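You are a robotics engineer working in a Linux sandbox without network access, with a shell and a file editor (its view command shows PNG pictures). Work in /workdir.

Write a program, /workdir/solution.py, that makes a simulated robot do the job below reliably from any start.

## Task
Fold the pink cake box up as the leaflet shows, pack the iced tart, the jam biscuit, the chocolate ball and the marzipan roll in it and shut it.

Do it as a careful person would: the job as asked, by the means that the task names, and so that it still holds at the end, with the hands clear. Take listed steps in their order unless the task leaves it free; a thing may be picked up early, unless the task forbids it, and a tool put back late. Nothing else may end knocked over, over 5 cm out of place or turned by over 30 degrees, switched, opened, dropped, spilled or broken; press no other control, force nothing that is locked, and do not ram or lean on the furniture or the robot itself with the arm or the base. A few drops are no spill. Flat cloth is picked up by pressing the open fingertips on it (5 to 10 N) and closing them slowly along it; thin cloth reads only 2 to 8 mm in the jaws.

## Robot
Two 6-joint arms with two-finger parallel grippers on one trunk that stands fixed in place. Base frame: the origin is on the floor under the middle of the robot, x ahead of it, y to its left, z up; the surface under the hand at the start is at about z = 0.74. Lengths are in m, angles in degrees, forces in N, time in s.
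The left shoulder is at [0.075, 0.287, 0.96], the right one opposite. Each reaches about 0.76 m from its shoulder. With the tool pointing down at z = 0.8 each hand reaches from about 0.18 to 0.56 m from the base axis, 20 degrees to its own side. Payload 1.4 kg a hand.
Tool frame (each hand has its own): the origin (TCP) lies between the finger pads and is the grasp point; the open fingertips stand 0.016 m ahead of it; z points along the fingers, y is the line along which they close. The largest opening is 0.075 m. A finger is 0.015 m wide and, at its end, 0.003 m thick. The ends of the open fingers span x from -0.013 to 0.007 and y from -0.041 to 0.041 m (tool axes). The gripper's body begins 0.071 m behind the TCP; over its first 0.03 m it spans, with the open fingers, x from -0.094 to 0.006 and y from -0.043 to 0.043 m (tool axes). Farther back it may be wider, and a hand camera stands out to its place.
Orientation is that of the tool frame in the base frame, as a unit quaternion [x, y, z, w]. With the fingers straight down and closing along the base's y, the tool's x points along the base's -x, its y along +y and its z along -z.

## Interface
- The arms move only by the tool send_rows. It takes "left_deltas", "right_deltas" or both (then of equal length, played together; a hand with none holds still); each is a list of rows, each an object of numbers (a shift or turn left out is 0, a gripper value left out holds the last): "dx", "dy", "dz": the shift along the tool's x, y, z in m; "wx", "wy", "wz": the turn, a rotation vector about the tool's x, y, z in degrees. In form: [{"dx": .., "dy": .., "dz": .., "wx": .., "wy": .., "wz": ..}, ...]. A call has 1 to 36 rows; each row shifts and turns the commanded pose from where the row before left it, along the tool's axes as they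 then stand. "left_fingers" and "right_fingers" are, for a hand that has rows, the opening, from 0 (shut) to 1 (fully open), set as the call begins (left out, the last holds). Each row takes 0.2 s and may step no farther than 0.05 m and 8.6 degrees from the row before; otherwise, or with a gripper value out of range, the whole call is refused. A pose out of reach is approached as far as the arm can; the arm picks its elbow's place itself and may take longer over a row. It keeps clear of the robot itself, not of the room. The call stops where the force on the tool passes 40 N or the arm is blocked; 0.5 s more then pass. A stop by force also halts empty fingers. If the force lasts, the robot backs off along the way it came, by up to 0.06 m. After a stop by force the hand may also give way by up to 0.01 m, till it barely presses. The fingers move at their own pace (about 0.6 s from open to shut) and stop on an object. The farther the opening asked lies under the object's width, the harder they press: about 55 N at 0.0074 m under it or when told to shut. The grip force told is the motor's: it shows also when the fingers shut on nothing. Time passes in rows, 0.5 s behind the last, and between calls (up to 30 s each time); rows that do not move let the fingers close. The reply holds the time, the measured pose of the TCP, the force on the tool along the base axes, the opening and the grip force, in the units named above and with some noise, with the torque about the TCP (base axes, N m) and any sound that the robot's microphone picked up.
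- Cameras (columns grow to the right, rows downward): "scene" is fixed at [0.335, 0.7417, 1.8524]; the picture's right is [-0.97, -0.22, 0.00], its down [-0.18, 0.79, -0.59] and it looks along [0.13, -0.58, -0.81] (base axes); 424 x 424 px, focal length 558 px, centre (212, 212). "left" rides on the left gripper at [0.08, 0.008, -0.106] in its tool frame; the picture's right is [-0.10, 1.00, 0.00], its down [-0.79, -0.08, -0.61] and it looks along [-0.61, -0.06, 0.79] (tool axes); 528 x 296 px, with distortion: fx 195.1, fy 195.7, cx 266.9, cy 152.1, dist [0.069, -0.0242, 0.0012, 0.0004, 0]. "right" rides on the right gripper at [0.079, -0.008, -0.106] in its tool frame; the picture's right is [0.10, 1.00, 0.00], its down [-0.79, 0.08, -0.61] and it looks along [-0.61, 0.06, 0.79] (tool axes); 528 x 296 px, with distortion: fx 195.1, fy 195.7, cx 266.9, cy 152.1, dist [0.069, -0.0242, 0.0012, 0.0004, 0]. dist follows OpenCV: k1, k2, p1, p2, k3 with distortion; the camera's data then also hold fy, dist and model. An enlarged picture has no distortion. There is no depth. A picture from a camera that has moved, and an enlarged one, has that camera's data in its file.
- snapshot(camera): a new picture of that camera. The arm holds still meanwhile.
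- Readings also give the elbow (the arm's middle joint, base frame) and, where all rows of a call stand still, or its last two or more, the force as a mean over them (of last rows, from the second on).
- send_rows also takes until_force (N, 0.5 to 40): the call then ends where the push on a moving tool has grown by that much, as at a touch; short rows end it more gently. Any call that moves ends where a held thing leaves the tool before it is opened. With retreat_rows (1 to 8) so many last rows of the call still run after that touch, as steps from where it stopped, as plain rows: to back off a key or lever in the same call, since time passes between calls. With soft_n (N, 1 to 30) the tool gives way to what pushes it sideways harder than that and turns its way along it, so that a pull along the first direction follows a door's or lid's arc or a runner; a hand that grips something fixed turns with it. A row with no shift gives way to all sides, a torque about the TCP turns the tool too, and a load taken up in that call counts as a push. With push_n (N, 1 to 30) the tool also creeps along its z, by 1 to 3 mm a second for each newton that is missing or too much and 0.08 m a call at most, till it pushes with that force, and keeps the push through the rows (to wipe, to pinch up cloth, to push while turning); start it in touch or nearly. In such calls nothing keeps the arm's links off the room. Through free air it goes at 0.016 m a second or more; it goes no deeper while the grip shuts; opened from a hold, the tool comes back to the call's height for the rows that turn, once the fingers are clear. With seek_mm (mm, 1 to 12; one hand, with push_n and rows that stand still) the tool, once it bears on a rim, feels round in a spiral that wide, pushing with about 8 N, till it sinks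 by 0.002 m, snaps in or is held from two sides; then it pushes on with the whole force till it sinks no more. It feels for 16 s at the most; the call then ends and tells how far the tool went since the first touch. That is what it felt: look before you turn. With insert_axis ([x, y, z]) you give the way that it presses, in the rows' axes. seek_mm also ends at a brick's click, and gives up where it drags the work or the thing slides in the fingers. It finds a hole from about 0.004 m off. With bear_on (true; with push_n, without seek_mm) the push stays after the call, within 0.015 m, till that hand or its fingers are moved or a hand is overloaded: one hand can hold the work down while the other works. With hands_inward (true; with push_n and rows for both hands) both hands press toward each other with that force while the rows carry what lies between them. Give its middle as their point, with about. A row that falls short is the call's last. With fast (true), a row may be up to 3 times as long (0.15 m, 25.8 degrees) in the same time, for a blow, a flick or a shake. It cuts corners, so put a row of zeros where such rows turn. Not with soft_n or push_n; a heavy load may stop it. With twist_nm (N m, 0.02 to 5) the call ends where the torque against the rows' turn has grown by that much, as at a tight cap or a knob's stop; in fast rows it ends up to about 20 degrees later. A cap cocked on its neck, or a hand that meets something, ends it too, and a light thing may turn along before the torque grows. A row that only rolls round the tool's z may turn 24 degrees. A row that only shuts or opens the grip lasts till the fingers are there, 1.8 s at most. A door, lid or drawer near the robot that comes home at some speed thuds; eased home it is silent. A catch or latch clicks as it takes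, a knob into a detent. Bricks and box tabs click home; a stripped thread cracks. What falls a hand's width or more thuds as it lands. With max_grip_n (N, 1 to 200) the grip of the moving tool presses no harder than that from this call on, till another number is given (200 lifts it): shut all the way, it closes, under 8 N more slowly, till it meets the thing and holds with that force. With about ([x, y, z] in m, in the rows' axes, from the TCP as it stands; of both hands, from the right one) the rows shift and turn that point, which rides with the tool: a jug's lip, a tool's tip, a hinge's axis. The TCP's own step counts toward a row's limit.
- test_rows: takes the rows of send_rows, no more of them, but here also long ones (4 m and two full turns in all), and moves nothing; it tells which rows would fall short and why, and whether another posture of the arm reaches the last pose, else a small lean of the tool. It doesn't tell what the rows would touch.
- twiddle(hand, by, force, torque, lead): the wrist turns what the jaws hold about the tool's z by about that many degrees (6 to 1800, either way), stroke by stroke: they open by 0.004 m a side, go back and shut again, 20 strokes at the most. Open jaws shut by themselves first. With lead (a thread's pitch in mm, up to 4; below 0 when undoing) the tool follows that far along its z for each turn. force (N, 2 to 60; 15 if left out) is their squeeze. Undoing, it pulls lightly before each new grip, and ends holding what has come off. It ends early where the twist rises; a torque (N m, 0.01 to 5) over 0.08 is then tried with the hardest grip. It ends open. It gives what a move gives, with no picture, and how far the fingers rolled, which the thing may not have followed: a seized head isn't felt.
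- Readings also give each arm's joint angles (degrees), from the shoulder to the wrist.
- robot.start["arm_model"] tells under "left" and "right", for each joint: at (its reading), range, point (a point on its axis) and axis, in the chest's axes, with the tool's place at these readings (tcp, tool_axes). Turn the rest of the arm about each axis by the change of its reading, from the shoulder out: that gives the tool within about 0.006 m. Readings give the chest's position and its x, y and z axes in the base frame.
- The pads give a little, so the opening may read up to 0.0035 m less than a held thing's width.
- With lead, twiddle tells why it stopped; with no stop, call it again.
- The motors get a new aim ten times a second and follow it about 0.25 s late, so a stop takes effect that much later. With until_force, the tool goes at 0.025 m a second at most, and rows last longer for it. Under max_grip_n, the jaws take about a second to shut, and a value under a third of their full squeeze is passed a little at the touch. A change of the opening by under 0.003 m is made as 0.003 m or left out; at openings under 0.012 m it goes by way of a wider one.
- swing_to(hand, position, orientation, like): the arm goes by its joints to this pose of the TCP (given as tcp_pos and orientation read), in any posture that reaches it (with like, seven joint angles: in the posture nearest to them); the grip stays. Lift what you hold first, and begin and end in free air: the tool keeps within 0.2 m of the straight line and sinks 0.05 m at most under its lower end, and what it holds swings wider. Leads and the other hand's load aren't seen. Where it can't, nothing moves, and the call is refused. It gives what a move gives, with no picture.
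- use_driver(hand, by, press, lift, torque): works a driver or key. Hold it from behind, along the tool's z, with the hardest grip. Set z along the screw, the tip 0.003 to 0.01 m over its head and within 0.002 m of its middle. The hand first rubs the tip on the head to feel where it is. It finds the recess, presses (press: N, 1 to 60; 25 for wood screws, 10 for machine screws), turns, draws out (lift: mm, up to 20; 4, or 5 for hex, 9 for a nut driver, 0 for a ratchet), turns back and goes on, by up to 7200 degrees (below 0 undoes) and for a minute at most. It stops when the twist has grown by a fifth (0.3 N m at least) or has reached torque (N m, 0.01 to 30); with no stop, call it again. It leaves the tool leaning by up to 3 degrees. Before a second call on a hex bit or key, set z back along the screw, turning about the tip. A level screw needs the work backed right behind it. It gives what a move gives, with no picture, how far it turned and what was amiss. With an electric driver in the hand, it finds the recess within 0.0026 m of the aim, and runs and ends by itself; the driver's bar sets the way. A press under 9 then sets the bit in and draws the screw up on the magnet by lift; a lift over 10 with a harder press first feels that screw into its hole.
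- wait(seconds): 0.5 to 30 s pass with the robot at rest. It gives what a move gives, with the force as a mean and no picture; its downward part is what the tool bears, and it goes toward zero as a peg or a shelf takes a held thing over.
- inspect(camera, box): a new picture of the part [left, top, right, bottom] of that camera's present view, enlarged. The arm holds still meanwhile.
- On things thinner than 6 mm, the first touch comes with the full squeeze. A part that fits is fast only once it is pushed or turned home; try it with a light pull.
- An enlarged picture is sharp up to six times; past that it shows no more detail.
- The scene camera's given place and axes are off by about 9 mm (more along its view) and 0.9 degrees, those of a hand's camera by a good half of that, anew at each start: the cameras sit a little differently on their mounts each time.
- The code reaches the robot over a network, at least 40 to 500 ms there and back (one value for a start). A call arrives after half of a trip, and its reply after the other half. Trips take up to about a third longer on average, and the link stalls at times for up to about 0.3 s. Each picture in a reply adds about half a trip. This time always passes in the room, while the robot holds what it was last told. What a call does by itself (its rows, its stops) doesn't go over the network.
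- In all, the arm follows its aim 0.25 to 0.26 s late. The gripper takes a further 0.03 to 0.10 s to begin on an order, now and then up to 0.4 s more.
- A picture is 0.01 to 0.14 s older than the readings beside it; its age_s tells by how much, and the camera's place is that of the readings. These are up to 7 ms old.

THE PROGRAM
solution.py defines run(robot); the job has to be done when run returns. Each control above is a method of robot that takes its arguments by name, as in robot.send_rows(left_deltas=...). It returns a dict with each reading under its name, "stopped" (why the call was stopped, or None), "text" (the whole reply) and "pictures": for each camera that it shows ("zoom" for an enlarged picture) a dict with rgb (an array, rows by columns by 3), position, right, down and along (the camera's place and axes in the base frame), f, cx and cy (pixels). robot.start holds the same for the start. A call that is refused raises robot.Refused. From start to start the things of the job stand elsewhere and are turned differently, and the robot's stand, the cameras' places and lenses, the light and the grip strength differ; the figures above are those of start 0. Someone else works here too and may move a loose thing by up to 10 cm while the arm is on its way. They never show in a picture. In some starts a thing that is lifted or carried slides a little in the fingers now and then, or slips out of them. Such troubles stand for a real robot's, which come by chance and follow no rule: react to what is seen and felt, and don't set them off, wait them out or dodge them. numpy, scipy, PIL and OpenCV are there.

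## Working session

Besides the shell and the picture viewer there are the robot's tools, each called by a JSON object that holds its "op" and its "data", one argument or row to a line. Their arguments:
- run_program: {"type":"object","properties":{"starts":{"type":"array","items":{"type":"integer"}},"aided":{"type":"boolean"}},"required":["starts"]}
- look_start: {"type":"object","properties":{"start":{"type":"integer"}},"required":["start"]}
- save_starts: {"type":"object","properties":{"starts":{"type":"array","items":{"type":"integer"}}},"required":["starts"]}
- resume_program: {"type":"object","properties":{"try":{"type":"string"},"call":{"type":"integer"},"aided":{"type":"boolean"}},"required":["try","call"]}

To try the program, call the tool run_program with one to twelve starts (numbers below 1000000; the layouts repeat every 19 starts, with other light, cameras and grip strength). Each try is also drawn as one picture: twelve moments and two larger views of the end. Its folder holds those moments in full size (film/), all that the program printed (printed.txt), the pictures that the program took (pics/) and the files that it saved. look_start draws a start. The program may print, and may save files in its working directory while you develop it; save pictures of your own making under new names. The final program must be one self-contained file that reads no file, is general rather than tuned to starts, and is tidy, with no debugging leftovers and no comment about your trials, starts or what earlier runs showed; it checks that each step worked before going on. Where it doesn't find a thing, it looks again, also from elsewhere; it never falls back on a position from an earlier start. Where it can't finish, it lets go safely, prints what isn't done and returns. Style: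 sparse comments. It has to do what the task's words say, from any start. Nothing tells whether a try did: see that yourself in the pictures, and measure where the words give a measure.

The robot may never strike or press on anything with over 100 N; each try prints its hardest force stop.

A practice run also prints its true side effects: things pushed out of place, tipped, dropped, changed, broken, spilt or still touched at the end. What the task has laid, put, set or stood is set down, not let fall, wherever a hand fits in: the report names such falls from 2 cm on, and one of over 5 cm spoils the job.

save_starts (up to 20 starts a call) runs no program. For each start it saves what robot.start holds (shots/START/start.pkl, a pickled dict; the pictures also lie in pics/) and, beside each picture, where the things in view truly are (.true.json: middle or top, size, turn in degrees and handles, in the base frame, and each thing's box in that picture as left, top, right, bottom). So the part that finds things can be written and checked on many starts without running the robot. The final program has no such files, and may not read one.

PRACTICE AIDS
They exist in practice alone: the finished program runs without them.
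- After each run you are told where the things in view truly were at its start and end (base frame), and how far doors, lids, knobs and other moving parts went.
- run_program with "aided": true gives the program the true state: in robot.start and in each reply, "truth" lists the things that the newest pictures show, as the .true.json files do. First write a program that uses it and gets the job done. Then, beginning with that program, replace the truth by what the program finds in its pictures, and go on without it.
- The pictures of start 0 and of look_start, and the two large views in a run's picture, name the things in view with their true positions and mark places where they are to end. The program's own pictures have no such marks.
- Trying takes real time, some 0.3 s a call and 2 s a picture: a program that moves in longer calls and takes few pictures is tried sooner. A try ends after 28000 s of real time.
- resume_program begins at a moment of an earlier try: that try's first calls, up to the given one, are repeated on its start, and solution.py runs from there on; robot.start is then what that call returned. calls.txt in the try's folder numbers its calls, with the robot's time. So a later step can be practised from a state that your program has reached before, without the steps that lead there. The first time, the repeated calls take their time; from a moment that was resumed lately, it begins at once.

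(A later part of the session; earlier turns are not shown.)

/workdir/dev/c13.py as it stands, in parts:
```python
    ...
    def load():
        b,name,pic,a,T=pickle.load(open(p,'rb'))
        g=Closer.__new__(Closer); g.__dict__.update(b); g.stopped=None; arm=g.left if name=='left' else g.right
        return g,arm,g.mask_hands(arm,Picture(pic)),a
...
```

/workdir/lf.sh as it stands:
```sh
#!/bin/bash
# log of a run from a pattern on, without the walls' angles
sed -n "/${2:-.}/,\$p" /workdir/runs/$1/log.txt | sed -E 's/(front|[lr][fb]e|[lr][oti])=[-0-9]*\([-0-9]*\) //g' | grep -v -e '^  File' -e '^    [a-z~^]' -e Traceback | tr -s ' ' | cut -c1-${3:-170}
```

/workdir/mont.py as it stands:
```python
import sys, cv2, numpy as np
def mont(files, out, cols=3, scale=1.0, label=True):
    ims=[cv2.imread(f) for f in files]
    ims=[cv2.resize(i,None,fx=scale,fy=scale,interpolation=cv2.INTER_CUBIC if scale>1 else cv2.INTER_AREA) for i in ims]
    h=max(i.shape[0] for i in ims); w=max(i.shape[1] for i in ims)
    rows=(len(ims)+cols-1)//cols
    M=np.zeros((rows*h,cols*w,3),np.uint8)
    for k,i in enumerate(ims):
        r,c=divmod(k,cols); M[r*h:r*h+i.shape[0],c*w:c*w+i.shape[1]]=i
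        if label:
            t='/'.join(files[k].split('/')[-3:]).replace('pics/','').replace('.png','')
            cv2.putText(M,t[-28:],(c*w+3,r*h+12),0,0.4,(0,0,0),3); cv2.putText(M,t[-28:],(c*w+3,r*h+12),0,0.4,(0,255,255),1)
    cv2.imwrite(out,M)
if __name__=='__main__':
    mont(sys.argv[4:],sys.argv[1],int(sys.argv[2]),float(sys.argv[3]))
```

```bash
cd /workdir; ./lf.sh 086_start12049 'ck fold_front' 210 | head -40; echo; sed -n '/ck fold_right_side/,$p' runs/086_start4007/log.txt | cut -c1-230 | head -40
```

```text
== ck fold_front call 87 t 131.2
92 138s touch -1.3 | | [402 172 75] [394 175 75]
96 148s tilted l [183.7 56.9 -1.7] f [ -0.8 2.1 -17.3] w55 | lw=19(0) | [402 172 74] [394 175 75]
100 151s rest l [181.2 62.5 114.6] f [0. 0. 0.] w75 | lw=19(15) | [402 172 74] [393 174 74]
105 157s touch -1.2 | lw=19(22) | [402 172 74] [393 174 74]
 # 107 ['stopped in row 1 (left hand): the force on the tool passed its limit at 40 N (the readings are from after the stop); the commanded pose is now the measured one'] 'stopped in row 1 (left hand): the forc
109 161s tilted l [183.7 57.5 0.5] f [ -0.9 1.9 -17.8] w65 | lw=20(22) | [402 170 74] [393 174 74]
113 165s rest l [182.2 60.2 112.7] f [-0. -0. -0.] w75 | lw=20(25) | [402 170 74] [393 173 74]
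 look#115 r ok=True shift 13 n315 sp0.000 bare0.00 su1 0.1s
124 182s under l [162.9 114.6 4.2] f [-0.4 -0.7 -0.8] w44 | lw=22(19) | [402 170 74] [396 173 74]
126 183s gripped 13 1.10 l [158. 97.4 26.8] f [1.3 1.1 0.3] w1 | back=6(0) lid=-6(0) lw=56(56) | [402 170 74] [396 173 74]
 # 127 ['stopped in row 27 (left hand): the held thing left the tool; the commanded pose is now the measured one'] 'stopped in row 27 (left hand): the held thing left the tool
129 193s over l [ 41.4 106.9 96.9] f [-0.2 -0.4 -1.1] w0 | back=24(0) lw=34(56) | [397 166 78] [396 173 74]
131 206s held l [ 41.4 106.9 97. ] f [-0.2 -0.5 -1.2] w0 | back=24(0) lw=34(56) | [397 166 78] [396 173 74]
 look#136 l ok=True shift 18 n94 sp0.000 bare0.01 su38 1.0s back=24(47)
136 212s back done l [ 68.2 96.1 151.2] f [-0. 0. 0.] w75 | back=24(47) lw=34(38) | [397 166 78] [392 167 79]
RETRY 136 Failure('the back does not stay folded') ['fold_back', 'check_fold']
147 230s found l [ 9.8 45.8 206.1] f [0. 0. 0.] w75 | back=24(34) lid=-23(-42) lw=34(36) | [396 165 77] tilt6 [395 167 77]
 # 148 ['right hand out of reach, approached as far as the arm can: row 14 (row 14: the arm would meet the other arm; short by 0.009 m and 1.0 degrees)']
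 look#149 r ok=True shift 10 n162 sp0.016 bare0.02 su18 0.9s
 # 150 ['right hand out of reach, approached as far as the arm can: row 1 (row 1: the arm would meet the other arm; short by 0.023 m and 3.0 degrees)']
 look#151 r ok=True shift 2 n187 sp0.018 bare0.02 su3 0.8s
 # 152 ['right hand out of reach, approached as far as the arm can: row 1 (row 1: the arm would meet the other arm; short by 0.025 m and 3.0 degrees)']
 look#153 r ok=True shift 1 n187 sp0.018 bare0.01 su2 0.9s
 # 154 ['right hand out of reach, approached as far as the arm can: row 1 (row 1: the arm would meet the other arm; short by 0.026 m and 3.0 degrees)']
 look#155 r ok=True shift 1 n204 sp0.018 bare0.01 su2 0.8s
RETRY 155 Failure('the right hand does not get to the box') ['fold_back', 'pin', 'hover']
164 258s found l [ 9.6 44.7 206. ] f [ 0. -0. -0.] w75 | back=24(19) lid=-23(-25) lw=34(34) | [396 165 77] tilt6 [394 178 78]
 # 165 ['right hand out of reach, approached as far as the arm can: row 14 (row 14: the arm would meet the other arm; short by 0.011 m and 2.0 degrees)']
 look#166 r ok=True shift 1 n195 sp0.015 bare0.01 su5 0.9s back=24(15)
 # 167 ['right hand out of reach, approached as far as the arm can: row 1 (row 1: the arm would meet the other arm; short by 0.02 m and 2.0 degrees)']
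 # 168 ['right hand out of reach, approached as far as the arm can: row 1 (row 1: the arm would meet the other arm; short by 0.018 m and 0.0 degrees)']
 # 169 ['right hand out of reach, approached as far as the arm can: row 1 (row 1: the arm would meet the other arm; short by 0.005 m and 0.0 degrees)']
 # 170 ['right hand out of reach, approached as far as the arm can: row 1 (row 1: the arm would meet the other arm; short by 0.011 m and 1.0 degrees)']
 look#172 l ok=True shift 7 n145 sp0.000 bare0.00 su11 0.1s back=24(16)
175 280s under l [158.4 106.8 15.8] f [-0.5 -0. -0.3] w44 | back=24(16) lid=-23(-21) lw=34(33) | [397 164 76] tilt6 [395 177 78]
177 281s gripped 22 1.10 l [159. 89.7 32.2] f [-0.2 -0.1 -0.5] w1 | back=24(16) lid=-22(-21) lw=64(66) | [398 167 77] tilt8 [395 177 78]
179 288s over l [ 1.9 92.2 76.9] f [-0.2 0.4 -2.3] w1 | back=29(16) lid=33(-21) lw=65(66) | [367 60 77] tilt2 [395 177 78]
181 301s held l [ 1.6 92.2 76.8] f [-0.2 0.5 -2.1] w1 | back=29(16) lid=33(-21) lw=65(66) | [368 60 77] tilt2 [395 177 78]
 look#186 l ok=True shift 41 n85 sp0.032 bare0.01 su20 0.9s back=29(60) lid=6(-31)

== ck fold_right_side call 270 t 592.8
278 613s lifted l [ -4.4 137.   49.5] f [0.7 0.5 0.1] w75 | back=86(89) lfe=86(87) | [370 237   4] tilt1 [365 236   2]
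281 619s rest l [  1.7 213.6  68.1] f [-0.  0. -0.] w75 | front=87(84) back=87(86) | [370 237   5] tilt1 [365 235   2]
289 638s lifted l [  0.8 140.8  53.3] f [ 0.1 -0.3 -2.1] w75 | lfe=86(87) lw=46(35) | [370 236   5] tilt1 [365 235   3]
292 644s rest l [  3.3 216.3  72.6] f [-0. -0.  0.] w75 | front=87(84) back=87(85) lt=-0(-4) li=0(5) | [370 236   5]  [365 235   3]
300 664s lifted l [ -1.1 139.1  50.8] f [0.1 0.  0.2] w75 | back=87(84) lt=-1(-5) li=-1(4) lfe=86(86) | [369 235   5]  [364 235   3]
303 670s rest l [  2.4 214.8  69.8] f [-0.  0. -0.] w75 | front=87(84) back=87(85) lt=-1(-5) li=-1(4) | [369 235   5]  [364 235   3]
311 689s lifted l [ -1.  139.7  52.2] f [-0.2 -0.1  0.1] w75 | back=87(85) lt=-0(-6) li=-1(4) lfe=86(86) | [369 235   5]  [364 234   3]
314 695s rest l [  1.7 215.2  69.3] f [-0. -0.  0.] w75 | front=87(83) back=87(85) lt=-0(-5) li=-0(4) | [369 235   5]  [364 234   3]
322 714s lifted l [ -1.2 140.2  51.6] f [ 0.2 -0.1 -0.7] w75 | back=87(85) lt=0(-6) li=0(4) lfe=86(86) rt=93(90) | [369 234   5]  [364 234   3]
325 720s rest l [  0.1 215.3  70.4] f [-0. -0. -0.] w75 | front=87(83) back=87(85) lt=0(-4) li=0(5) rt=93(90) | [369 234   5]  [364 234   3]
RETRY 325 Failure('the left side does not come off the table') ['fold_left_side', 'raise_side', 'lift_side']
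336 739s found l [-22.6 -45.2 210.4] f [-0.  0.  0.] w75 | back=87(85) lid=-45(-45) lw=49(38) | [369 234   5]  [372 225   4]
  # 337 ['right hand out of reach, approached as far as the arm can: row 14 (row 14: the arm would meet the other arm; short by 0.027 m and 1.0 degrees)']
  look#338 r ok=True shift 17 n133 sp0.000 bare0.01 su3 1.0s lw=49(39)
  # 339 ['right hand out of reach, approached as far as the arm can: row 1 (row 1: the arm would meet the other arm; short by 0.031 m and 3.0 degrees)']
  look#340 r ok=True shift 1 n137 sp0.000 bare0.01 su1 0.1s lw=49(40)
  # 341 ['right hand out of reach, approached as far as the arm can: row 1 (row 1: the arm would meet the other arm; short by 0.029 m and 3.0 degrees)']
  look#342 r ok=True shift 0 n143 sp0.000 bare0.01 su0 0.1s lw=49(42)
  # 343 ['right hand out of reach, approached as far as the arm can: row 1 (row 1: the arm would meet the other arm; short by 0.029 m and 3.0 degrees)']
RETRY 344 Failure('the right hand does not get to the box') ['fold_left_side', 'grip_wall', 'hover']
353 776s found l [-23.5 -44.3 210.1] f [0. 0. 0.] w75 | back=87(86) lid=-45(-46) | [369 234   5]  [372 225   4]
  # 354 ['right hand out of reach, approached as far as the arm can: row 13 (row 13: the arm would meet the other arm; short by 0.003 m and 0.0 degrees)']
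  look#355 r ok=True shift 12 n168 sp0.000 bare0.01 su35 0.9s
  # 356 ['right hand out of reach, approached as far as the arm can: row 1 (row 1: the arm would meet the other arm; short by 0.028 m and 1.0 degrees)']
  # 358 ['right hand out of reach, approached as far as the arm can: row 1 (row 1: the arm would meet the other arm; short by 0.027 m and 1.0 degrees)']
  # 360 ['right hand out of reach, approached as far as the arm can: row 1 (row 1: the arm would meet the other arm; short by 0.027 m and 1.0 degrees)']
RETRY 361 Failure('the right hand does not get to the box') ['fold_left_side', 'grip_wall', 'hover']
n occurred:

Traceback (most recent call last):
  File "/workdir/dev/harness.py", line 102, in drive
    try: attempt(g,logged,flaps)
         ~~~~~~~^^^^^^^^^^^^^^^^
  File "/workdir/dev/core.py", line 1906, in attempt
    raise Failure(failure)
core.Failure: the right hand does not get to the box
```

```bash
cd /workdir; sed -n '/ck fold_left_ears/,$p' runs/086_start11036/log.txt | sed -E 's/(l[fb]e|lw)=[-0-9]*\([-0-9]*\) //g' | tr -s ' ' | cut -c1-210 | head -90
```

```text
== ck fold_left_ears call 197 t 333.3
208 349s behind r [ -78.4 -125.3 15.2] f [-0.3 0.1 0.4] w0 | front=79(81) back=64(63) | [386 215 0] [374 235 2]
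210 353s swept r [-39.9 -55.1 29.5] f [-0.5 0.5 -0.5] w0 | front=78(81) back=64(63) rfe=144(-0) rbe=-1(-3) | [386 215 0] [374 235 2]
212 360s held r [-40.2 -55.2 29. ] f [-0.6 0.2 -0.2] w0 | front=78(81) back=64(63) rfe=144(-0) rbe=-1(-3) | [386 215 0] [374 235 2]
216 365s rest r [ 50.9 -107.1 141.8] f [ 0. 0. -0.] w75 | front=78(79) back=64(62) rbe=-1(-2) | [386 215 0] [375 235 2]
223 373s behind r [ 85.8 -125.3 14.4] f [-0.2 -0.6 0.4] w0 | front=78(79) back=64(63) | [386 215 0] [376 235 2]
225 378s swept r [ 44. -51.8 39.4] f [-0.3 -1. 0.7] w0 | front=78(79) back=63(63) rfe=85(87) rbe=148(-1) | [386 215 0] [376 235 2]
227 385s held r [ 44.1 -51.7 39.6] f [-0.4 -1.1 0.8] w0 | front=78(79) back=63(63) rfe=85(87) rbe=148(-1) | [386 215 0] [376 235 2]
231 389s rest r [ 8.8 -109.2 130.4] f [ 0. 0. -0.] w75 | front=78(79) back=63(61) rfe=85(87) rbe=87(86) | [386 215 0] [374 236 2]
235 396s stood r [-65.5 -44.3 36.3] f [ 1.9 -0. 0. ] w0 | front=92(79) back=63(61) rfe=85(87) rbe=87(86) | [386 215 0] [374 236 2]
244 418s lifted r [ -0.3 -140.8 54.1] f [ 0.5 1.3 -0. ] w75 | front=86(83) back=63(61) ro=6(0) rt=68(0) ri=16(0) rfe=85(87) rbe=87(86) | [386 216 0] [373 235 3]
247 422s rest r [ -0.3 -212.1 67.4] f [ 0. -0. 0.] w75 | front=86(80) back=63(60) rt=36(34) ri=5(5) rfe=85(87) | [386 216 0] [373 235 3]
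249 425s before r [ -1.8 -183.4 11.8] f [ 0.3 0.6 -0.7] w56 | front=86(80) back=63(60) rt=36(34) ri=5(5) rfe=85(87) | [386 216 0] [373 235 3]
251 429s under r [ 2.2 -147.8 39.8] f [ 0.4 1.5 -0.1] w56 | front=86(80) back=63(60) ro=16(1) rt=49(34) ri=7(5) rfe=85(87) rbe=87(86) | [386 216 0] [373 235 3]
253 432s up r [ 1.8 -78.5 75.6] f [-0. 1. -1.3] w56 | front=85(80) back=63(60) ro=67(1) rt=63(34) ri=11(5) rfe=86(87) rbe=87(86) | [386 216 0] [373 235 3]
256 441s rest r [ 1.2 -205.2 83.7] f [-0. -0. 0.] w56 | front=85(80) back=63(61) ro=36(35) rt=36(34) ri=5(10) | [386 216 0] [373 235 3]
263 451s ear gripped l [40.8 87.1 37.2] f [ 0.2 0. -0.2] w1 | back=63(62) ro=36(36) rt=36(34) ri=5(10) | [386 215 0] [376 234 2]
266 458s ear down l [25.5 88.8 31.1] f [ 2.8 -0.1 -4.3] w1 | front=85(80) rt=36(34) ri=5(10) | [389 215 1] tilt2 [376 234 2]
270 465s behind r [ -8.9 -183.8 63.4] f [ 0.1 1.3 -1.5] w48 | back=87(86) ro=36(35) rt=36(34) ri=5(9) | [389 215 1] tilt2 [375 231 3]
272 468s 115 r [ -6.5 -97.4 75.1] f [ 0.2 1.8 -1.4] w48 | ro=68(35) rt=50(34) ri=8(9) rfe=86(87) | [385 217 -1] tilt2 [375 231 3]
274 470s 180 r [ -2.3 -65.5 61.3] f [ 0.3 1.6 -3.7] w48 | ro=86(35) rt=60(34) ri=10(9) | [385 220 -1] tilt1 [375 231 3]
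276 472s narrow r [ -1.3 -67.2 58.7] f [ 0.4 1.2 -4. ] w38 | ro=87(35) rt=63(34) ri=10(9) | [385 220 0] tilt1 [375 231 3]
279 476s stroked r [ -1.8 -77.3 49.4] f [ 0.5 1.3 -10.1] w25 | ro=78(35) rt=92(34) ri=10(9) | [385 220 0] tilt1 [375 231 3]
282 479s squeezed r [ 1.1 -84.5 49.4] f [ 1.1 1.5 -10.6] w1 | ro=84(35) rt=94(34) ri=6(9) | [385 220 0] tilt1 [375 231 3]
285 485s slid r [ -27.4 -126.1 -5.1] f [ 0.4 2. -12.4] w0 | back=89(86) ro=1(35) rt=105(34) ri=11(9) rfe=84(87) | [377 233 -7] tilt1 [375 231 3]
289 490s squeezed r [ -15.6 -107.6 25.4] f [ 1.1 2.6 -4.3] w0 | back=90(86) ro=40(35) rt=68(34) ri=5(9) rfe=84(87) | [383 240 -7] tilt2 [375 231 3]
292 496s slid r [ -19.9 -127.5 -5. ] f [ 0.9 0.9 -13. ] w1 | back=89(86) ro=13(35) rt=95(34) ri=9(9) rfe=84(87) | [381 237 -7] tilt2 [375 231 3]
296 501s squeezed r [ -9.9 -117.4 24. ] f [ 0.6 1. -2.5] w0 | back=88(86) ro=41(35) rt=64(34) ri=6(9) rfe=85(87) | [384 231 -5] tilt2 [375 231 3]
299 507s slid r [ -21.2 -136.4 -5.2] f [ 0.5 0.4 -11.8] w0 | back=88(86) ro=23(35) rt=82(34) ri=8(9) rfe=85(87) | [382 231 -6] tilt2 [375 231 3]
303 511s squeezed r [ -7.6 -125.4 12.3] f [ 0.5 0.9 -2.6] w0 | back=88(86) ro=40(35) rt=66(34) ri=5(9) rfe=85(87) | [386 228 -4] tilt2 [375 231 3]
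306 516s slid r [ -16.7 -139.7 -5.3] f [ 0.3 -0.1 -11.5] w0 | back=88(86) ro=23(35) rt=80(34) ri=7(9) rfe=85(87) | [384 227 -4] tilt2 [375 231 3]
310 521s squeezed r [ -9.2 -130.6 22.8] f [ 0.3 0.4 -1.8] w0 | back=88(86) ro=34(35) rt=65(34) ri=6(9) rfe=85(87) | [386 226 -3] tilt2 [375 231 3]
313 527s slid r [ -20.5 -148.8 -5.2] f [ 0.5 0.3 -11.8] w0 | back=88(86) ro=21(35) rt=77(34) ri=7(9) rfe=85(87) | [385 226 -3] tilt2 [375 231 3]
317 532s squeezed r [ -9.7 -138. 22.1] f [ 0.3 0.2 -1.2] w0 | ro=31(35) rt=65(34) ri=6(9) rfe=85(87) | [388 224 -2] tilt2 [375 231 3]
320 538s slid r [ -20.9 -155.8 -5.2] f [ 0.7 0.3 -11.9] w0 | ro=20(35) rt=72(34) ri=6(9) rfe=85(87) | [387 224 -2] tilt2 [375 231 3]
RETRY 322 Failure('the right tabs do not click') ['fold_right_side', 'lock_side']
333 556s found l [-39.3 -43.7 212.3] f [ 0. -0. 0.] w75 | front=85(86) back=76(78) lid=-41(-44) ro=25(6) rt=60(44) ri=5(45) rfe=85(87) | [391 237 -4] [385 250 -1]
343 581s stood r [-65. -46.7 37.9] f [ 2.9 1. -1.8] w0 | front=91(85) back=75(77) ro=10(26) rfe=84(87) | [392 237 -3] [382 252 -1]
346 586s before r [ 3.8 -130.8 52.8] f [ 0.5 1.4 -1.6] w56 | front=86(86) back=75(77) ro=14(26) rt=60(39) ri=5(33) rfe=85(87) | [392 237 -3] [382 252 -1]
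348 590s under r [ 7.3 -141.8 48.7] f [ 0.5 1.9 -2.2] w56 | front=86(86) back=75(77) ro=14(26) rt=47(39) ri=3(33) rfe=85(87) | [392 237 -3] [382 252 -1]
350 593s up r [ 4.3 -76.2 77.9] f [ 0.4 1.9 -2.1] w56 | front=86(86) back=75(77) ro=14(26) ri=3(33) rfe=85(87) | [392 237 -3] [382 252 -1]
 look#353 r ok=False shift 0 n84 sp0.120 bare0.05 su4 0.9s ro=14(47) rt=47(31)
RETRY 353 Failure('the box does not look as it should') ['fold_right_side', 'raise_side', 'confirm']
364 619s found l [-37.6 -51.7 209.6] f [ 0. -0. -0.] w75 | front=86(91) back=74(72) lid=-42(-40) ro=15(28) rt=47(30) ri=2(7) rfe=85(87) | [395 237 -4] [384 253 -2]
 look#366 l ok=True shift 1 n214 sp0.000 bare0.04 su19 0.1s lbe=81(88)
374 643s stood r [-62.7 -40.9 39.1] f [ 2.1 1.1 -1.7] w0 | back=74(73) ro=14(18) rfe=85(87) | [395 237 -4] [383 252 -1]
377 648s before r [ 1. -157.5 42.4] f [ 0. -0.2 0.2] w56 | front=86(86) back=74(73) ro=14(18) rt=47(37) ri=2(10) rfe=85(87) | [395 237 -4] [383 252 -1]
379 652s under r [ 3.4 -139.9 44.6] f [ 0.1 -0.5 0.1] w56 | front=86(86) back=74(73) ro=21(18) rt=59(37) ri=5(10) rfe=85(87) | [395 237 -4] [383 252 -1]
381 655s up r [ 0.9 -73.7 76.2] f [-0.1 0.3 -0.4] w56 | front=86(86) back=74(73) rt=80(37) ri=7(10) rfe=85(87) | [395 237 -4] [383 252 -1]
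 look#384 r ok=False shift 0 n97 sp0.147 bare0.04 su3 1.1s ro=14(47) rt=60(31)
RETRY 384 Failure('the box does not look as it should') ['fold_right_side', 'raise_side', 'confirm']
ption occurred:

Traceback (most recent call last):
 File "/workdir/dev/harness.py", line 102, in drive
 try: attempt(g,logged,flaps)
 ~~~~~~~^^^^^^^^^^^^^^^^
 File "/workdir/dev/core.py", line 1906, in attempt
 raise Failure(failure)
core.Failure: the box does not look as it should
```

```bash
cd /workdir; R=runs/086_start11036/pics; python3 mont.py m.png 3 1.2 $R/270_right.png $R/272_right.png $R/274_right.png $R/276_right.png $R/279_right.png $R/282_right.png; for s in 1007 2019 5025 6031 7040 8010 9018 10027 3039; do grep -E ' (up|115|180|stroked) r' runs/086_start$s/log.txt | sed -E 's/(l[fb]e|lw|lid)=[-0-9]*\([-0-9]*\) //g' | tr -s ' ' | cut -c1-170 | head -4; echo; done
```

```text
259 492s up r [ 3.9 -77.2 73.8] f [-0.1 1.1 -0.7] w56 | front=85(79) ro=74(1) rt=59(33) ri=10(5) rfe=87(86) rbe=87(86) | [382 229 2] [373 232 3]
278 530s 115 r [ -9. -98.5 71.4] f [ 0.4 1.1 -1.1] w48 | ro=68(38) rt=46(37) ri=7(9) rfe=86(86) | [369 237 -6] tilt2 [373 230 4]
280 533s 180 r [ -5.4 -69.8 52.5] f [ 0.1 -0. -1.7] w48 | ro=80(38) rt=73(37) ri=13(9) rfe=88(86) | [368 239 -7] tilt2 [373 230 4]
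285 539s stroked r [ -8.8 -75.6 27.6] f [-1.5 -2.2 -1.2] w26 | ro=89(38) rt=101(37) ri=52(9) rfe=89(86) | [364 240 -6] tilt1 [373 230 4]

235 400s up r [ 3.3 -75.5 74.5] f [-0.4 0.7 -0.2] w56 | front=84(81) back=59(56) ro=74(0) rt=61(31) ri=10(5) rbe=91(86) | [357 233 3] [366 230 2]
254 436s 115 r [ -6.2 -97.1 69.1] f [0.2 0.7 0.1] w48 | ro=72(35) rt=46(36) ri=6(13) rfe=86(87) | [352 238 -2] tilt2 [371 227 3]
256 439s 180 r [ -2.1 -67.1 51.8] f [ 0.2 0.5 -1.7] w48 | ro=89(35) rt=69(36) ri=12(13) | [351 239 -3] tilt2 [371 227 3]
261 444s stroked r [ -7.3 -76.5 18.6] f [ 0. -0.5 -1.8] w26 | ro=89(35) rt=100(36) ri=59(13) | [349 238 -2] tilt1 [371 227 3]

247 444s up r [ 5.3 -73.9 75.6] f [-0.5 0.6 -0.2] w56 | front=83(88) ro=75(2) rt=57(32) ri=11(4) rfe=87(85) rbe=86(86) | [378 235 4] [369 231 4]
268 484s 115 r [ -9. -94.3 72.3] f [ 0. -0.1 0.3] w48 | ro=70(43) rt=46(26) ri=8(12) rfe=86(85) | [372 244 -2] tilt2 [374 231 7]
270 486s 180 r [ -4.6 -65.1 52. ] f [ 0.2 0.1 -1.2] w48 | ro=83(43) rt=72(26) ri=14(12) rfe=88(85) | [371 245 -2] tilt2 [374 231 7]
275 492s stroked r [-11.4 -76.8 19.7] f [ 1. 0.7 -3.9] w27 | back=86(84) ro=89(43) rt=92(26) ri=74(12) rfe=90(85) | [368 245 -1] tilt1 [374 231 7]

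257 520s up r [ 1.8 -76.1 74.5] f [-0.5 0.1 -0. ] w56 | front=85(80) ro=73(2) rt=59(33) ri=11(5) rfe=87(86) rbe=87(86) | [377 229 2] [367 231 3]
276 562s 115 r [ -6.6 -96.6 71.5] f [ 0.1 0.9 -0.2] w48 | ro=70(39) rt=46(35) ri=7(10) rfe=87(86) | [366 237 -5] tilt2 [368 231 3]
278 565s 180 r [ -2.7 -66.4 53.1] f [-0.3 -0.3 -1.2] w48 | ro=85(39) rt=69(35) ri=13(10) rfe=89(86) | [365 238 -5] tilt2 [368 231 3]
283 571s stroked r [ -8.5 -76. 22.6] f [-1.3 -1.6 -0.9] w26 | back=88(86) ro=90(39) rt=102(35) ri=58(10) rfe=90(86) | [363 239 -5] tilt1 [368 231 3]

275 533s up r [ 2.9 -75. 75.9] f [-0.3 0.6 -0.5] w56 | front=86(80) ro=73(1) rt=61(31) ri=8(4) rfe=88(86) rbe=90(86) | [354 238 4] [366 224 2]
294 574s 115 r [ -9. -96.2 69. ] f [-0.2 -0.6 0.8] w48 | ro=75(37) rt=48(34) ri=5(11) rfe=88(86) | [356 239 2] tilt1 [370 223 1]
296 577s 180 r [ -6.9 -67. 47.7] f [ 0.1 -0.6 -0.2] w48 | ro=90(37) rt=74(34) ri=10(11) rfe=90(86) | [357 240 2] tilt1 [370 223 1]
301 584s stroked r [ -7. -71.4 19.9] f [-0.2 -0.7 -1.6] w26 | ro=90(37) rt=103(34) ri=44(11) rfe=90(86) | [356 242 2] tilt1 [370 223 1]

270 570s up r [ 1.6 -75. 74.3] f [-0.3 0.5 -0.1] w56 | front=87(82) back=59(57) ro=84(2) rt=42(22) ri=7(8) rbe=90(86) | [375 231 4] [371 229 2]
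289 613s 115 r [ -2. -95.3 71.4] f [ 0.4 1.1 -0.4] w48 | ro=82(46) rt=36(30) ri=6(8) | [378 232 4] tilt2 [376 230 4]
291 617s 180 r [ -1.5 -70. 49.3] f [ 0.4 0.8 -1.5] w48 | ro=90(46) rt=68(30) ri=13(8) | [377 234 3] tilt1 [376 230 4]
296 624s stroked r [-11.4 -80.2 17. ] f [-0.3 -1. -0.9] w26 | ro=90(46) rt=103(30) ri=54(8) | [376 234 3] tilt1 [376 230 4]

270 465s up r [ 1.2 -75.8 74.6] f [-0.2 0.2 -0.5] w56 | front=86(81) ro=73(1) rt=59(33) ri=10(5) rfe=88(86) rbe=88(86) | [382 223 2] [370 231 4]
289 502s 115 r [ -5.6 -95.4 71.3] f [-0. 0.2 0. ] w48 | back=87(85) ro=69(37) rt=47(37) ri=6(10) rfe=87(86) | [367 236 -9] tilt1 [371 229 4]
291 504s 180 r [ -2.5 -67.3 52.3] f [-0. 0.4 -1.6] w48 | back=87(85) ro=80(37) rt=76(37) ri=12(10) rfe=88(86) | [365 238 -11] tilt1 [371 229 4]
296 511s stroked r [ -5.8 -74.2 27. ] f [-1.3 -1.5 -1.8] w26 | back=88(85) ro=89(37) rt=101(37) ri=59(10) rfe=90(86) | [363 239 -10] [371 229 4]

247 524s up r [ 2.9 -76.1 75.5] f [-0.3 0.5 -0.6] w56 | front=86(79) ro=82(1) rt=42(28) ri=11(4) rfe=89(86) rbe=86(86) | [386 226 1] [370 230 3]
266 567s 115 r [ -7.9 -96.9 71.2] f [ 0.2 0.4 -0.4] w48 | back=88(85) ro=76(47) rt=35(27) ri=8(8) rfe=88(86) | [377 232 -6] tilt1 [373 228 4]
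268 571s 180 r [ -3.3 -66.5 53.8] f [-0.3 -0.1 -1.4] w48 | back=88(85) ro=90(47) rt=62(27) ri=16(8) rfe=90(86) | [377 233 -6] tilt1 [373 228 4]
273 578s stroked r [ -9.9 -77. 20.7] f [-0.2 -0.5 -2.2] w27 | back=88(85) ro=90(47) rt=102(27) ri=60(8) rfe=90(86) | [375 233 -6] [373 228 4]

335 595s up r [ 1.3 -74.4 76.1] f [ 0.3 1.6 -0.7] w56 | front=82(83) back=59(58) ro=89(1) rt=34(26) ri=9(3) rfe=89(85) rbe=94(86) | [385 226 4] [371 231 3]
354 630s 115 r [ -6.9 -94.7 75.5] f [ 1. 2.3 -1.4] w48 | ro=82(47) rt=31(28) ri=8(5) rfe=88(85) | [393 230 3] tilt2 [381 232 3]
356 633s 180 r [ -5.5 -68.8 53.6] f [ 0.8 1.9 -2.8] w48 | ro=90(47) rt=63(28) ri=18(5) rfe=94(85) | [393 230 3] tilt2 [381 232 3]
361 639s stroked r [-14.9 -84. 21.3] f [ 0.4 -0. -3.1] w28 | ro=89(47) rt=88(28) ri=75(5) rfe=89(85) | [391 231 3] tilt2 [381 232 3]
[ WARN:0@0.025] global loadsave.cpp:275 findDecoder imread_('runs/086_start11036/pics/270_right.png'): can't open/read file: check file path/integrity
[ WARN:0@0.037] global loadsave.cpp:275 findDecoder imread_('runs/086_start11036/pics/274_right.png'): can't open/read file: check file path/integrity
[ WARN:0@0.037] global loadsave.cpp:275 findDecoder imread_('runs/086_start11036/pics/276_right.png'): can't open/read file: check file path/integrity
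[ WARN:0@0.037] global loadsave.cpp:275 findDecoder imread_('runs/086_start11036/pics/279_right.png'): can't open/read file: check file path/integrity
Traceback (most recent call last):
  File "/workdir/mont.py", line 15, in <module>
    mont(sys.argv[4:],sys.argv[1],int(sys.argv[2]),float(sys.argv[3]))
    ~~~~^^^^^^^^^^^^^^^^^^^^^^^^^^^^^^^^^^^^^^^^^^^^^^^^^^^^^^^^^^^^^^
  File "/workdir/mont.py", line 4, in mont
    ims=[cv2.resize(i,None,fx=scale,fy=scale,interpolation=cv2.INTER_CUBIC if scale>1 else cv2.INTER_AREA) for i in ims]
         ~~~~~~~~~~^^^^^^^^^^^^^^^^^^^^^^^^^^^^^^^^^^^^^^^^^^^^^^^^^^^^^^^^^^^^^^^^^^^^^^^^^^^^^^^^^^^^^^^
cv2.error: OpenCV(4.12.0) /io/opencv/modules/imgproc/src/resize.cpp:4208: error: (-215:Assertion failed) !ssize.empty() in function 'resize'
```

View /workdir/m.png

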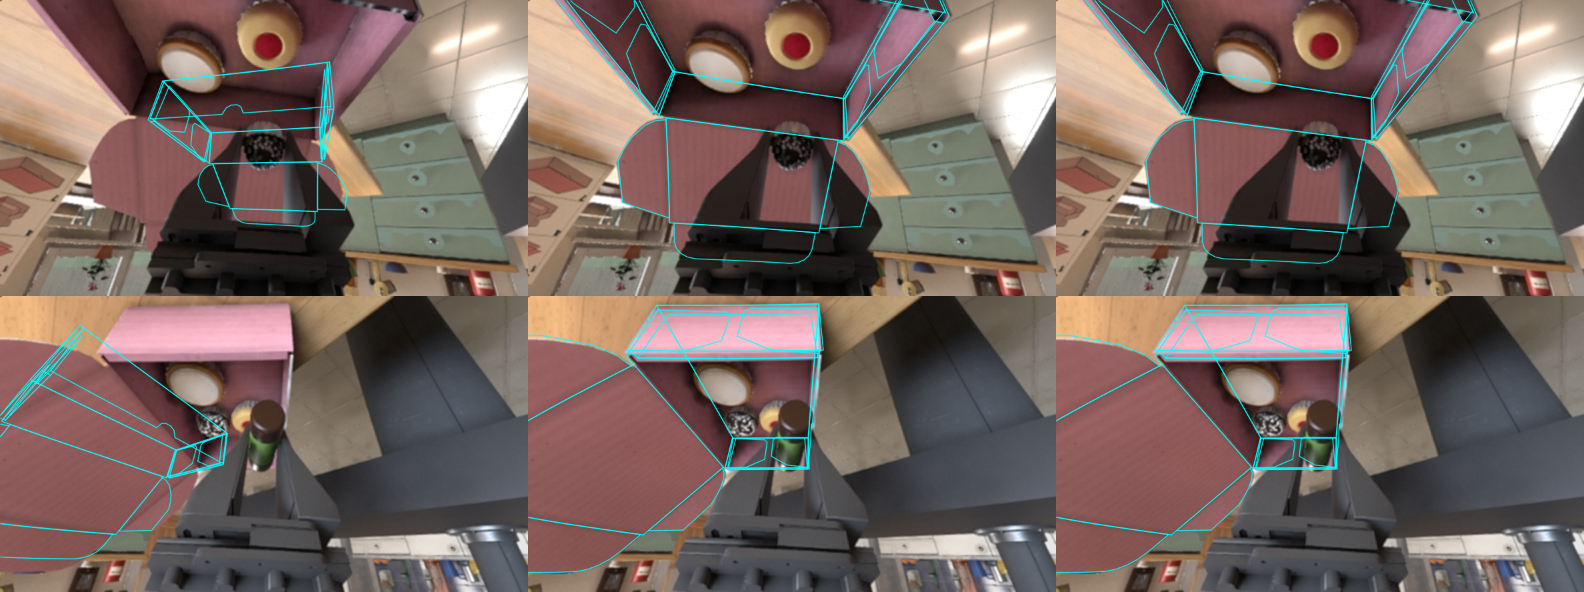

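```bash
cd /workdir; for s in 8010 9018; do ./lf.sh 086_start$s 'ck fold_left_side' 150 | sed '/ck pack/q' | cut -d'|' -f1 | grep -B7 -A14 'held thing'; echo; done; ./lf.sh 086_start10027 'ck fold_left_side' 150 | sed '/ck pack/q' | cut -d'|' -f1 | head -50; python3 - <<'E'
import pickle,sys
sys.path.insert(0,'/workdir/dev'); from harness import *
for s in ('survey','fold_front','fold_back','fold_left_ears','fold_right_side','fold_left_side','pack'):
    d,n,T=pickle.load(open(f'/workdir/runs/086_start10027/ck_{s}.pkl','rb')); print(s,n,T['cake sheet']['centre'],T['cake sheet']['yaw'])
E
```

```text
435 915s chocolate ball plan [12. 24. 10. 38.] 
437 921s saw 0.78 [-3. 2.2 0. ] None 
439 923s saw 0.76 [-1.5 2.2 0. ] None 
441 929s touch -5.8 
442 932s before [-3.5 -0.6 -4.7] 
443 937s offset 4.3 -0.2 -3.7 
444 937s grip [5.2 0. 1.7] r [ -63.3 -363.5 7.7] f [-0.3 0.2 0.5] w35 
 # 445 ['stopped in row 3 (right hand): the held thing left the tool; the commanded pose is now the measured one'] 'stopped in row 3 (right hand): the
448 946s chocolate ball plan [12. 24. 10. 38.] 
450 951s saw 0.80 [-3. 0.7 0. ] None 
452 953s saw 0.79 [-1.5 0.7 0. ] None 
454 959s touch -1.4 
455 962s before [-4.4 -0.5 -8.8] 
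456 967s offset 5.4 0.3 -9.8 
457 967s grip [ 7.8 -0. 7.2] r [ -59.4 -363. 13.8] f [ 0.3 -0.4 -1.7] w32 
 look#462 r ok=True shift 6 n129 sp0.018 bare0.13 su6 0.9s
467 985s down r [24.1 44.3 1.1] f [ 0.2 0.1 -0.5] w32 
471 991s saw 0.58 [6. 6. 0.] None 
471 991s marzipan roll plan [ 12. 20. 104. 127.] 
473 997s saw 0.77 [ 0. -4.5 0. ] 105.0 
475 999s saw 0.70 [75.8 -5.3 0. ] 111.5 
475 999s marzipan roll plan [ 12. 20. 292. 127.] 

450 756s marzipan roll plan [ 12. 20. 63. 128.] 
452 761s saw 0.53 [ 9. -33.1 0. ] 57.0 
454 765s saw 0.63 [ 0. -3.8 0. ] 58.5 
456 770s touch -4.4 
457 772s before [-2.6 -0.6 -4.3] 
458 776s offset 4.2 3.2 -6.3 
459 776s grip [6. 0. 4.5] r [ -55.5 -300.2 10.3] f [-0.3 0.1 -0.5] w20 
 # 461 ['stopped in row 7 (right hand): the held thing left the tool; the commanded pose is now the measured one'] 'stopped in row 7 (right hand): the
465 788s marzipan roll plan [ 12. 20. 56. 128.] 
467 796s saw 0.65 [4.5 7.5 0. ] 51.5 
469 798s saw 0.63 [ 2.2 -0.8 0. ] 53.5 
471 803s touch -0.8 
472 805s before [-3.1 -0.7 -5.9] 
473 809s offset 4.2 3.0 -8.1 
474 809s grip [6.6 0.1 6.1] r [ -49.1 -286.9 12.1] f [ 0.2 0.1 -1.5] w22 
484 822s down r [-22.8 -41.8 0.7] f [ 0.2 0.3 -0.8] w22 
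488 827s saw 0.66 [0.8 3.7 0. ] 127.0 
 iced [ 25.7 -35.7 13. ] t0 jam b [-21.1 23.4 13. ] t0 choco [31.1 42.9 16. ] t0 marzi [-25.3 -43.5 14. ] t19
== ck pack call 489 t 832.1

== ck fold_left_side call 339 t 702.5
349 718s set l [-30.8 84.7 115.4] f [0. 0. 0.] w75 
356 743s iced tart plan [12. 24. 90. 39.] 
358 750s saw 0.76 [ 4.5 -3.7 0. ] None 
360 752s saw 0.76 [ 1.5 -1.5 0. ] None 
362 757s touch -3.3 
363 760s before [-2.5 -3.7 -6.4] 
364 764s offset 4.7 2.5 -6.6 
365 764s grip [6.4 0. 4.3] r [-141.3 -168.6 10.6] f [ 0.1 0. -1.3] w44 
375 779s down r [ 26.2 -34.6 1.4] f [ 0.4 0.1 -0.7] w44 
379 785s saw 0.88 [-0.8 0.8 0. ] None 
379 785s jam biscuit plan [13. 20. 40. 49.] 
381 790s saw 0.75 [4.5 0. 0. ] None 
383 792s saw 0.73 [-0.7 0. 0. ] None 
385 798s touch -4.7 
386 801s before [-2.5 -2.4 -5.6] 
387 805s offset 4.2 -0.0 -5.7 
388 805s grip [ 5.8 -0. 3.9] r [ -51.5 -201.2 9.7] f [-0.2 -0.2 -0.5] w39 
398 821s down r [-20.6 24.4 1.8] f [ 0.1 0.1 -0.6] w39 
402 827s saw 0.58 [2.3 3.8 0. ] None 
402 827s chocolate ball plan [12. 24. 80. 38.] 
404 833s saw 0.79 [ 2.3 -3. 0. ] None 
406 835s saw 0.79 [ 0. -1.5 0. ] None 
408 840s touch -4.9 
409 843s before [-3.8 -0.1 -5.4] 
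410 847s offset 1.3 3.5 -5.2 
411 847s grip [3.3 0. 4.2] r [-181.5 -291.4 9.2] f [ 0.2 -0. -1.3] w35 
421 864s down r [27.2 44.5 3.1] f [ 0.4 0.2 -1.1] w35 
425 870s saw 0.60 [8.2 9. 0. ] None 
425 870s marzipan roll plan [ 12. 20. 295. 128.] 
427 877s saw 0.71 [6. 6. 0.] 118.5 
429 879s saw 0.70 [0.7 0.8 0. ] 118.5 
431 885s touch -4.9 
432 887s before [-2.7 -2. -6.4] 
433 891s offset 0.9 -4.3 -8.0 
434 891s grip [ 3.6 -0.1 7.2] r [ -86.8 -320.2 12. ] f [ 0.1 -0.3 -1.9] w22 
445 914s down r [-25.4 -40.5 1.7] f [ 0.3 -0. -0.9] w22 
449 920s saw 0.74 [-0.8 3. 0. ] 126.5 
 iced [ 26.9 -34.1 13. ] t0 jam b [-18.5 25.2 13. ] t0 choco [34.5 44.1 16. ] t0 marzi [-25.7 -40.7 13. ] t0
== ck pack call 450 t 925.5
survey 5 [0.429, -0.116, 0.744] 8.0
fold_front 74 [0.429, -0.116, 0.744] 8.0
fold_back 127 [0.429, -0.116, 0.744] 8.0
fold_left_ears 171 [0.4, -0.133, 0.744] 19.0
fold_right_side 288 [0.4, -0.133, 0.744] 19.0
fold_left_side 339 [0.4, -0.133, 0.744] 19.0
pack 450 [0.4, -0.133, 0.744] 19.0
```

```bash
cd /workdir; python3 - <<'E'
import pickle,sys
sys.path.insert(0,'/workdir/dev'); from harness import *
for s in ('fold_back','fold_left_ears','fold_right_side'):
    d,n,T=pickle.load(open(f'/workdir/runs/086_start10027/ck_{s}.pkl','rb')); print(s,n,T['cake sheet'],[T[c]['centre'] for c in CAKES])
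E
./lf.sh 086_start10027 'ck fold_front' 190 | sed '/ck fold_left_ears/q' | head -30; ls runs/086_start10027/pics | grep png | tr '\n' ' ' | cut -c1-900; ls runs/086_start10027/ov | grep jpg | tr '\n' ' ' | cut -c1-400
```

```text
fold_back 127 {'name': 'cake sheet', 'centre': [0.429, -0.116, 0.744], 'size': [0.2, 0.26, 0.008], 'yaw': 8.0, 'tilt': 0, 'foot_top_z': [0.74, 0.748]} [[0.373, -0.064, 0.756], [0.468, -0.05, 0.756], [0.391, -0.183, 0.759], [0.486, -0.169, 0.756]]
fold_left_ears 171 {'name': 'cake sheet', 'centre': [0.4, -0.133, 0.744], 'size': [0.2, 0.26, 0.008], 'yaw': 19.0, 'tilt': 0, 'foot_top_z': [0.74, 0.748]} [[0.335, -0.091, 0.756], [0.426, -0.06, 0.756], [0.374, -0.205, 0.759], [0.464, -0.174, 0.756]]
fold_right_side 288 {'name': 'cake sheet', 'centre': [0.4, -0.133, 0.744], 'size': [0.2, 0.26, 0.008], 'yaw': 19.0, 'tilt': 0, 'foot_top_z': [0.74, 0.748]} [[0.335, -0.091, 0.756], [0.425, -0.06, 0.756], [0.374, -0.205, 0.759], [0.464, -0.174, 0.756]]
== ck fold_front call 74 t 141.7
79 151s touch -1.8 | | [420 184 76] [398 173 75]
83 161s tilted l [180.7 60.8 -2.3] f [ 0.8 1.7 -16.4] w55 | lw=45(0) | [419 185 76] [398 173 75]
87 166s rest l [178.9 60.7 115.4] f [-0. 0. 0.] w75 | lw=19(15) | [419 184 76] [395 174 74]
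92 173s touch -1.2 | lw=19(21) | [419 184 76] [395 174 75]
96 182s tilted l [182.4 67.4 -0.7] f [ 0.9 1.5 -16.8] w47 | lw=55(21) | [419 184 76] [395 174 75]
100 187s rest l [181.3 68. 116.3] f [-0. 0. 0.] w75 | lw=25(30) | [419 183 75] [394 173 74]
 look#102 r ok=True shift 25 n308 sp0.000 bare0.01 su11 0.1s
 look#104 r ok=True shift 4 n324 sp0.000 bare0.01 su5 0.1s front=86(94)
 look#110 l ok=True shift 2 n154 sp0.000 bare0.00 su4 0.1s front=86(94)
113 210s under l [161.2 111.5 5.3] f [-0.5 -0.8 -1.3] w44 | lw=28(25) | [419 183 75] [406 191 78]
115 213s gripped 18 1.10 l [156.9 93.7 24.3] f [1.2 1.1 0.8] w1 | back=5(0) lid=-6(0) lw=61(61) | [419 184 76] [406 191 78]
118 223s over l [12.2 95. 84.8] f [-2.2 -0.8 -5.4] w1 | back=139(0) lid=-74(0) lw=62(61) | [415 179 79] [406 191 78]
120 236s held l [12. 94.9 84.7] f [-2.2 -0.8 -5.4] w1 | back=139(0) lid=-74(0) lw=62(61) | [415 179 79] [406 191 78]
 look#125 l ok=True shift 10 n134 sp0.000 bare0.00 su3 0.1s front=86(94)
125 245s back done l [ 66.3 104.4 144.3] f [-0. 0. 0.] w75 | back=74(75) lid=-37(-38) lw=36(36) | [415 180 79] [406 188 81]
== ck fold_back call 127 t 252.6
 look#129 l ok=True shift 8 n178 sp0.000 bare0.00 su16 0.1s front=86(95)
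 look#136 l ok=True shift 6 n177 sp0.017 bare0.00 su5 0.9s front=86(94)
 look#139 r ok=True shift 8 n206 sp0.015 bare0.02 su8 0.8s front=86(94)
 look#145 l ok=True shift 3 n105 sp0.000 bare0.01 su4 0.0s front=86(94)
148 298s behind l [-74. 127.1 19.4] f [0.1 0.6 0.8] w0 | back=71(67) | [384 223 0] [371 232 3]
150 303s swept l [-35.2 54.5 20.7] f [-0.1 -0.7 -0.7] w0 | back=71(67) | [384 223 0] [371 232 3]
152 310s held l [-35.4 54.5 20.7] f [-0.1 -0.6 -0.6] w0 | back=71(67) | [384 223 0] [371 232 3]
156 320s rest l [ 45.1 107.8 129.9] f [ 0. -0. 0.] w75 | back=71(67) lw=36(37) | [384 223 0] [372 231 3]
161 327s behind l [ 84.9 127.6 15.7] f [ 0.7 -0. -0.7] w0 | back=71(69) lw=36(36) | [384 223 0] [372 231 3]
163 332s swept l [47.8 55.1 36. ] f [ 0.4 0.1 -0.1] w0 | back=62(69) lw=36(36) | [384 223 0] [372 231 3]
165 340s held l [48. 55. 36.2] f [ 0.4 0. -0.2] w0 | back=62(69) lw=36(36) | [384 223 0] [372 231 3]
169 346s rest l [ 8.4 108.5 129.7] f [ 0. 0. -0.] w75 | back=62(61) lw=36(36) | [384 223 0] [373 231 3]
== ck fold_left_ears call 171 t 353.6
000_left.png 000_right.png 000_scene.png 003_scene.png 004_left.png 005_left.png 008_left.png 011_left.png 017_left.png 022_left.png 024_left.png 027_left.png 033_left.png 038_left.png 040_left.png 043_left.png 049_left.png 054_left.png 056_left.png 059_left.png 065_left.png 070_left.png 072_left.png 076_left.png 078_left.png 082_left.png 085_left.png 091_left.png 094_left.png 096_left.png 103_left.png 107_left.png 110_left.png 112_left.png 118_left.png 122_left.png 125_right.png 127_right.png 134_left.png 137_left.png 139_left.png 143_left.png 146_left.png 151_left.png 156_left.png 164_left.png 168_right.png 174_left.png 178_left.png 180_left.png 182_left.png 187_left.png 189_left.png 192_left.png 195_left.png 197_left.png 201_left.png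 206_left.png 212_right.png 215_right.png 218_right.png 220_right.png 224_right.png 227_right.png 230_right.png 232_right.png 234_right.png 239_right.png 
007.jpg 009.jpg 018.jpg 020.jpg 022.jpg 031.jpg 033.jpg 035.jpg 044.jpg 046.jpg 048.jpg 057.jpg 059.jpg 074.jpg 076.jpg 078.jpg 087.jpg 089.jpg 091.jpg 100.jpg 102.jpg 104.jpg 110.jpg 125.jpg 129.jpg 136.jpg 139.jpg 145.jpg 156.jpg 158.jpg 169.jpg 173.jpg 179.jpg 190.jpg 192.jpg 203.jpg 210.jpg 212.jpg 219.jpg 221.jpg 223.jpg 230.jpg 232.jpg 234.jpg 241.jpg 250.jpg 253.jpg 262.jpg 290.jpg 292.jpg 
```

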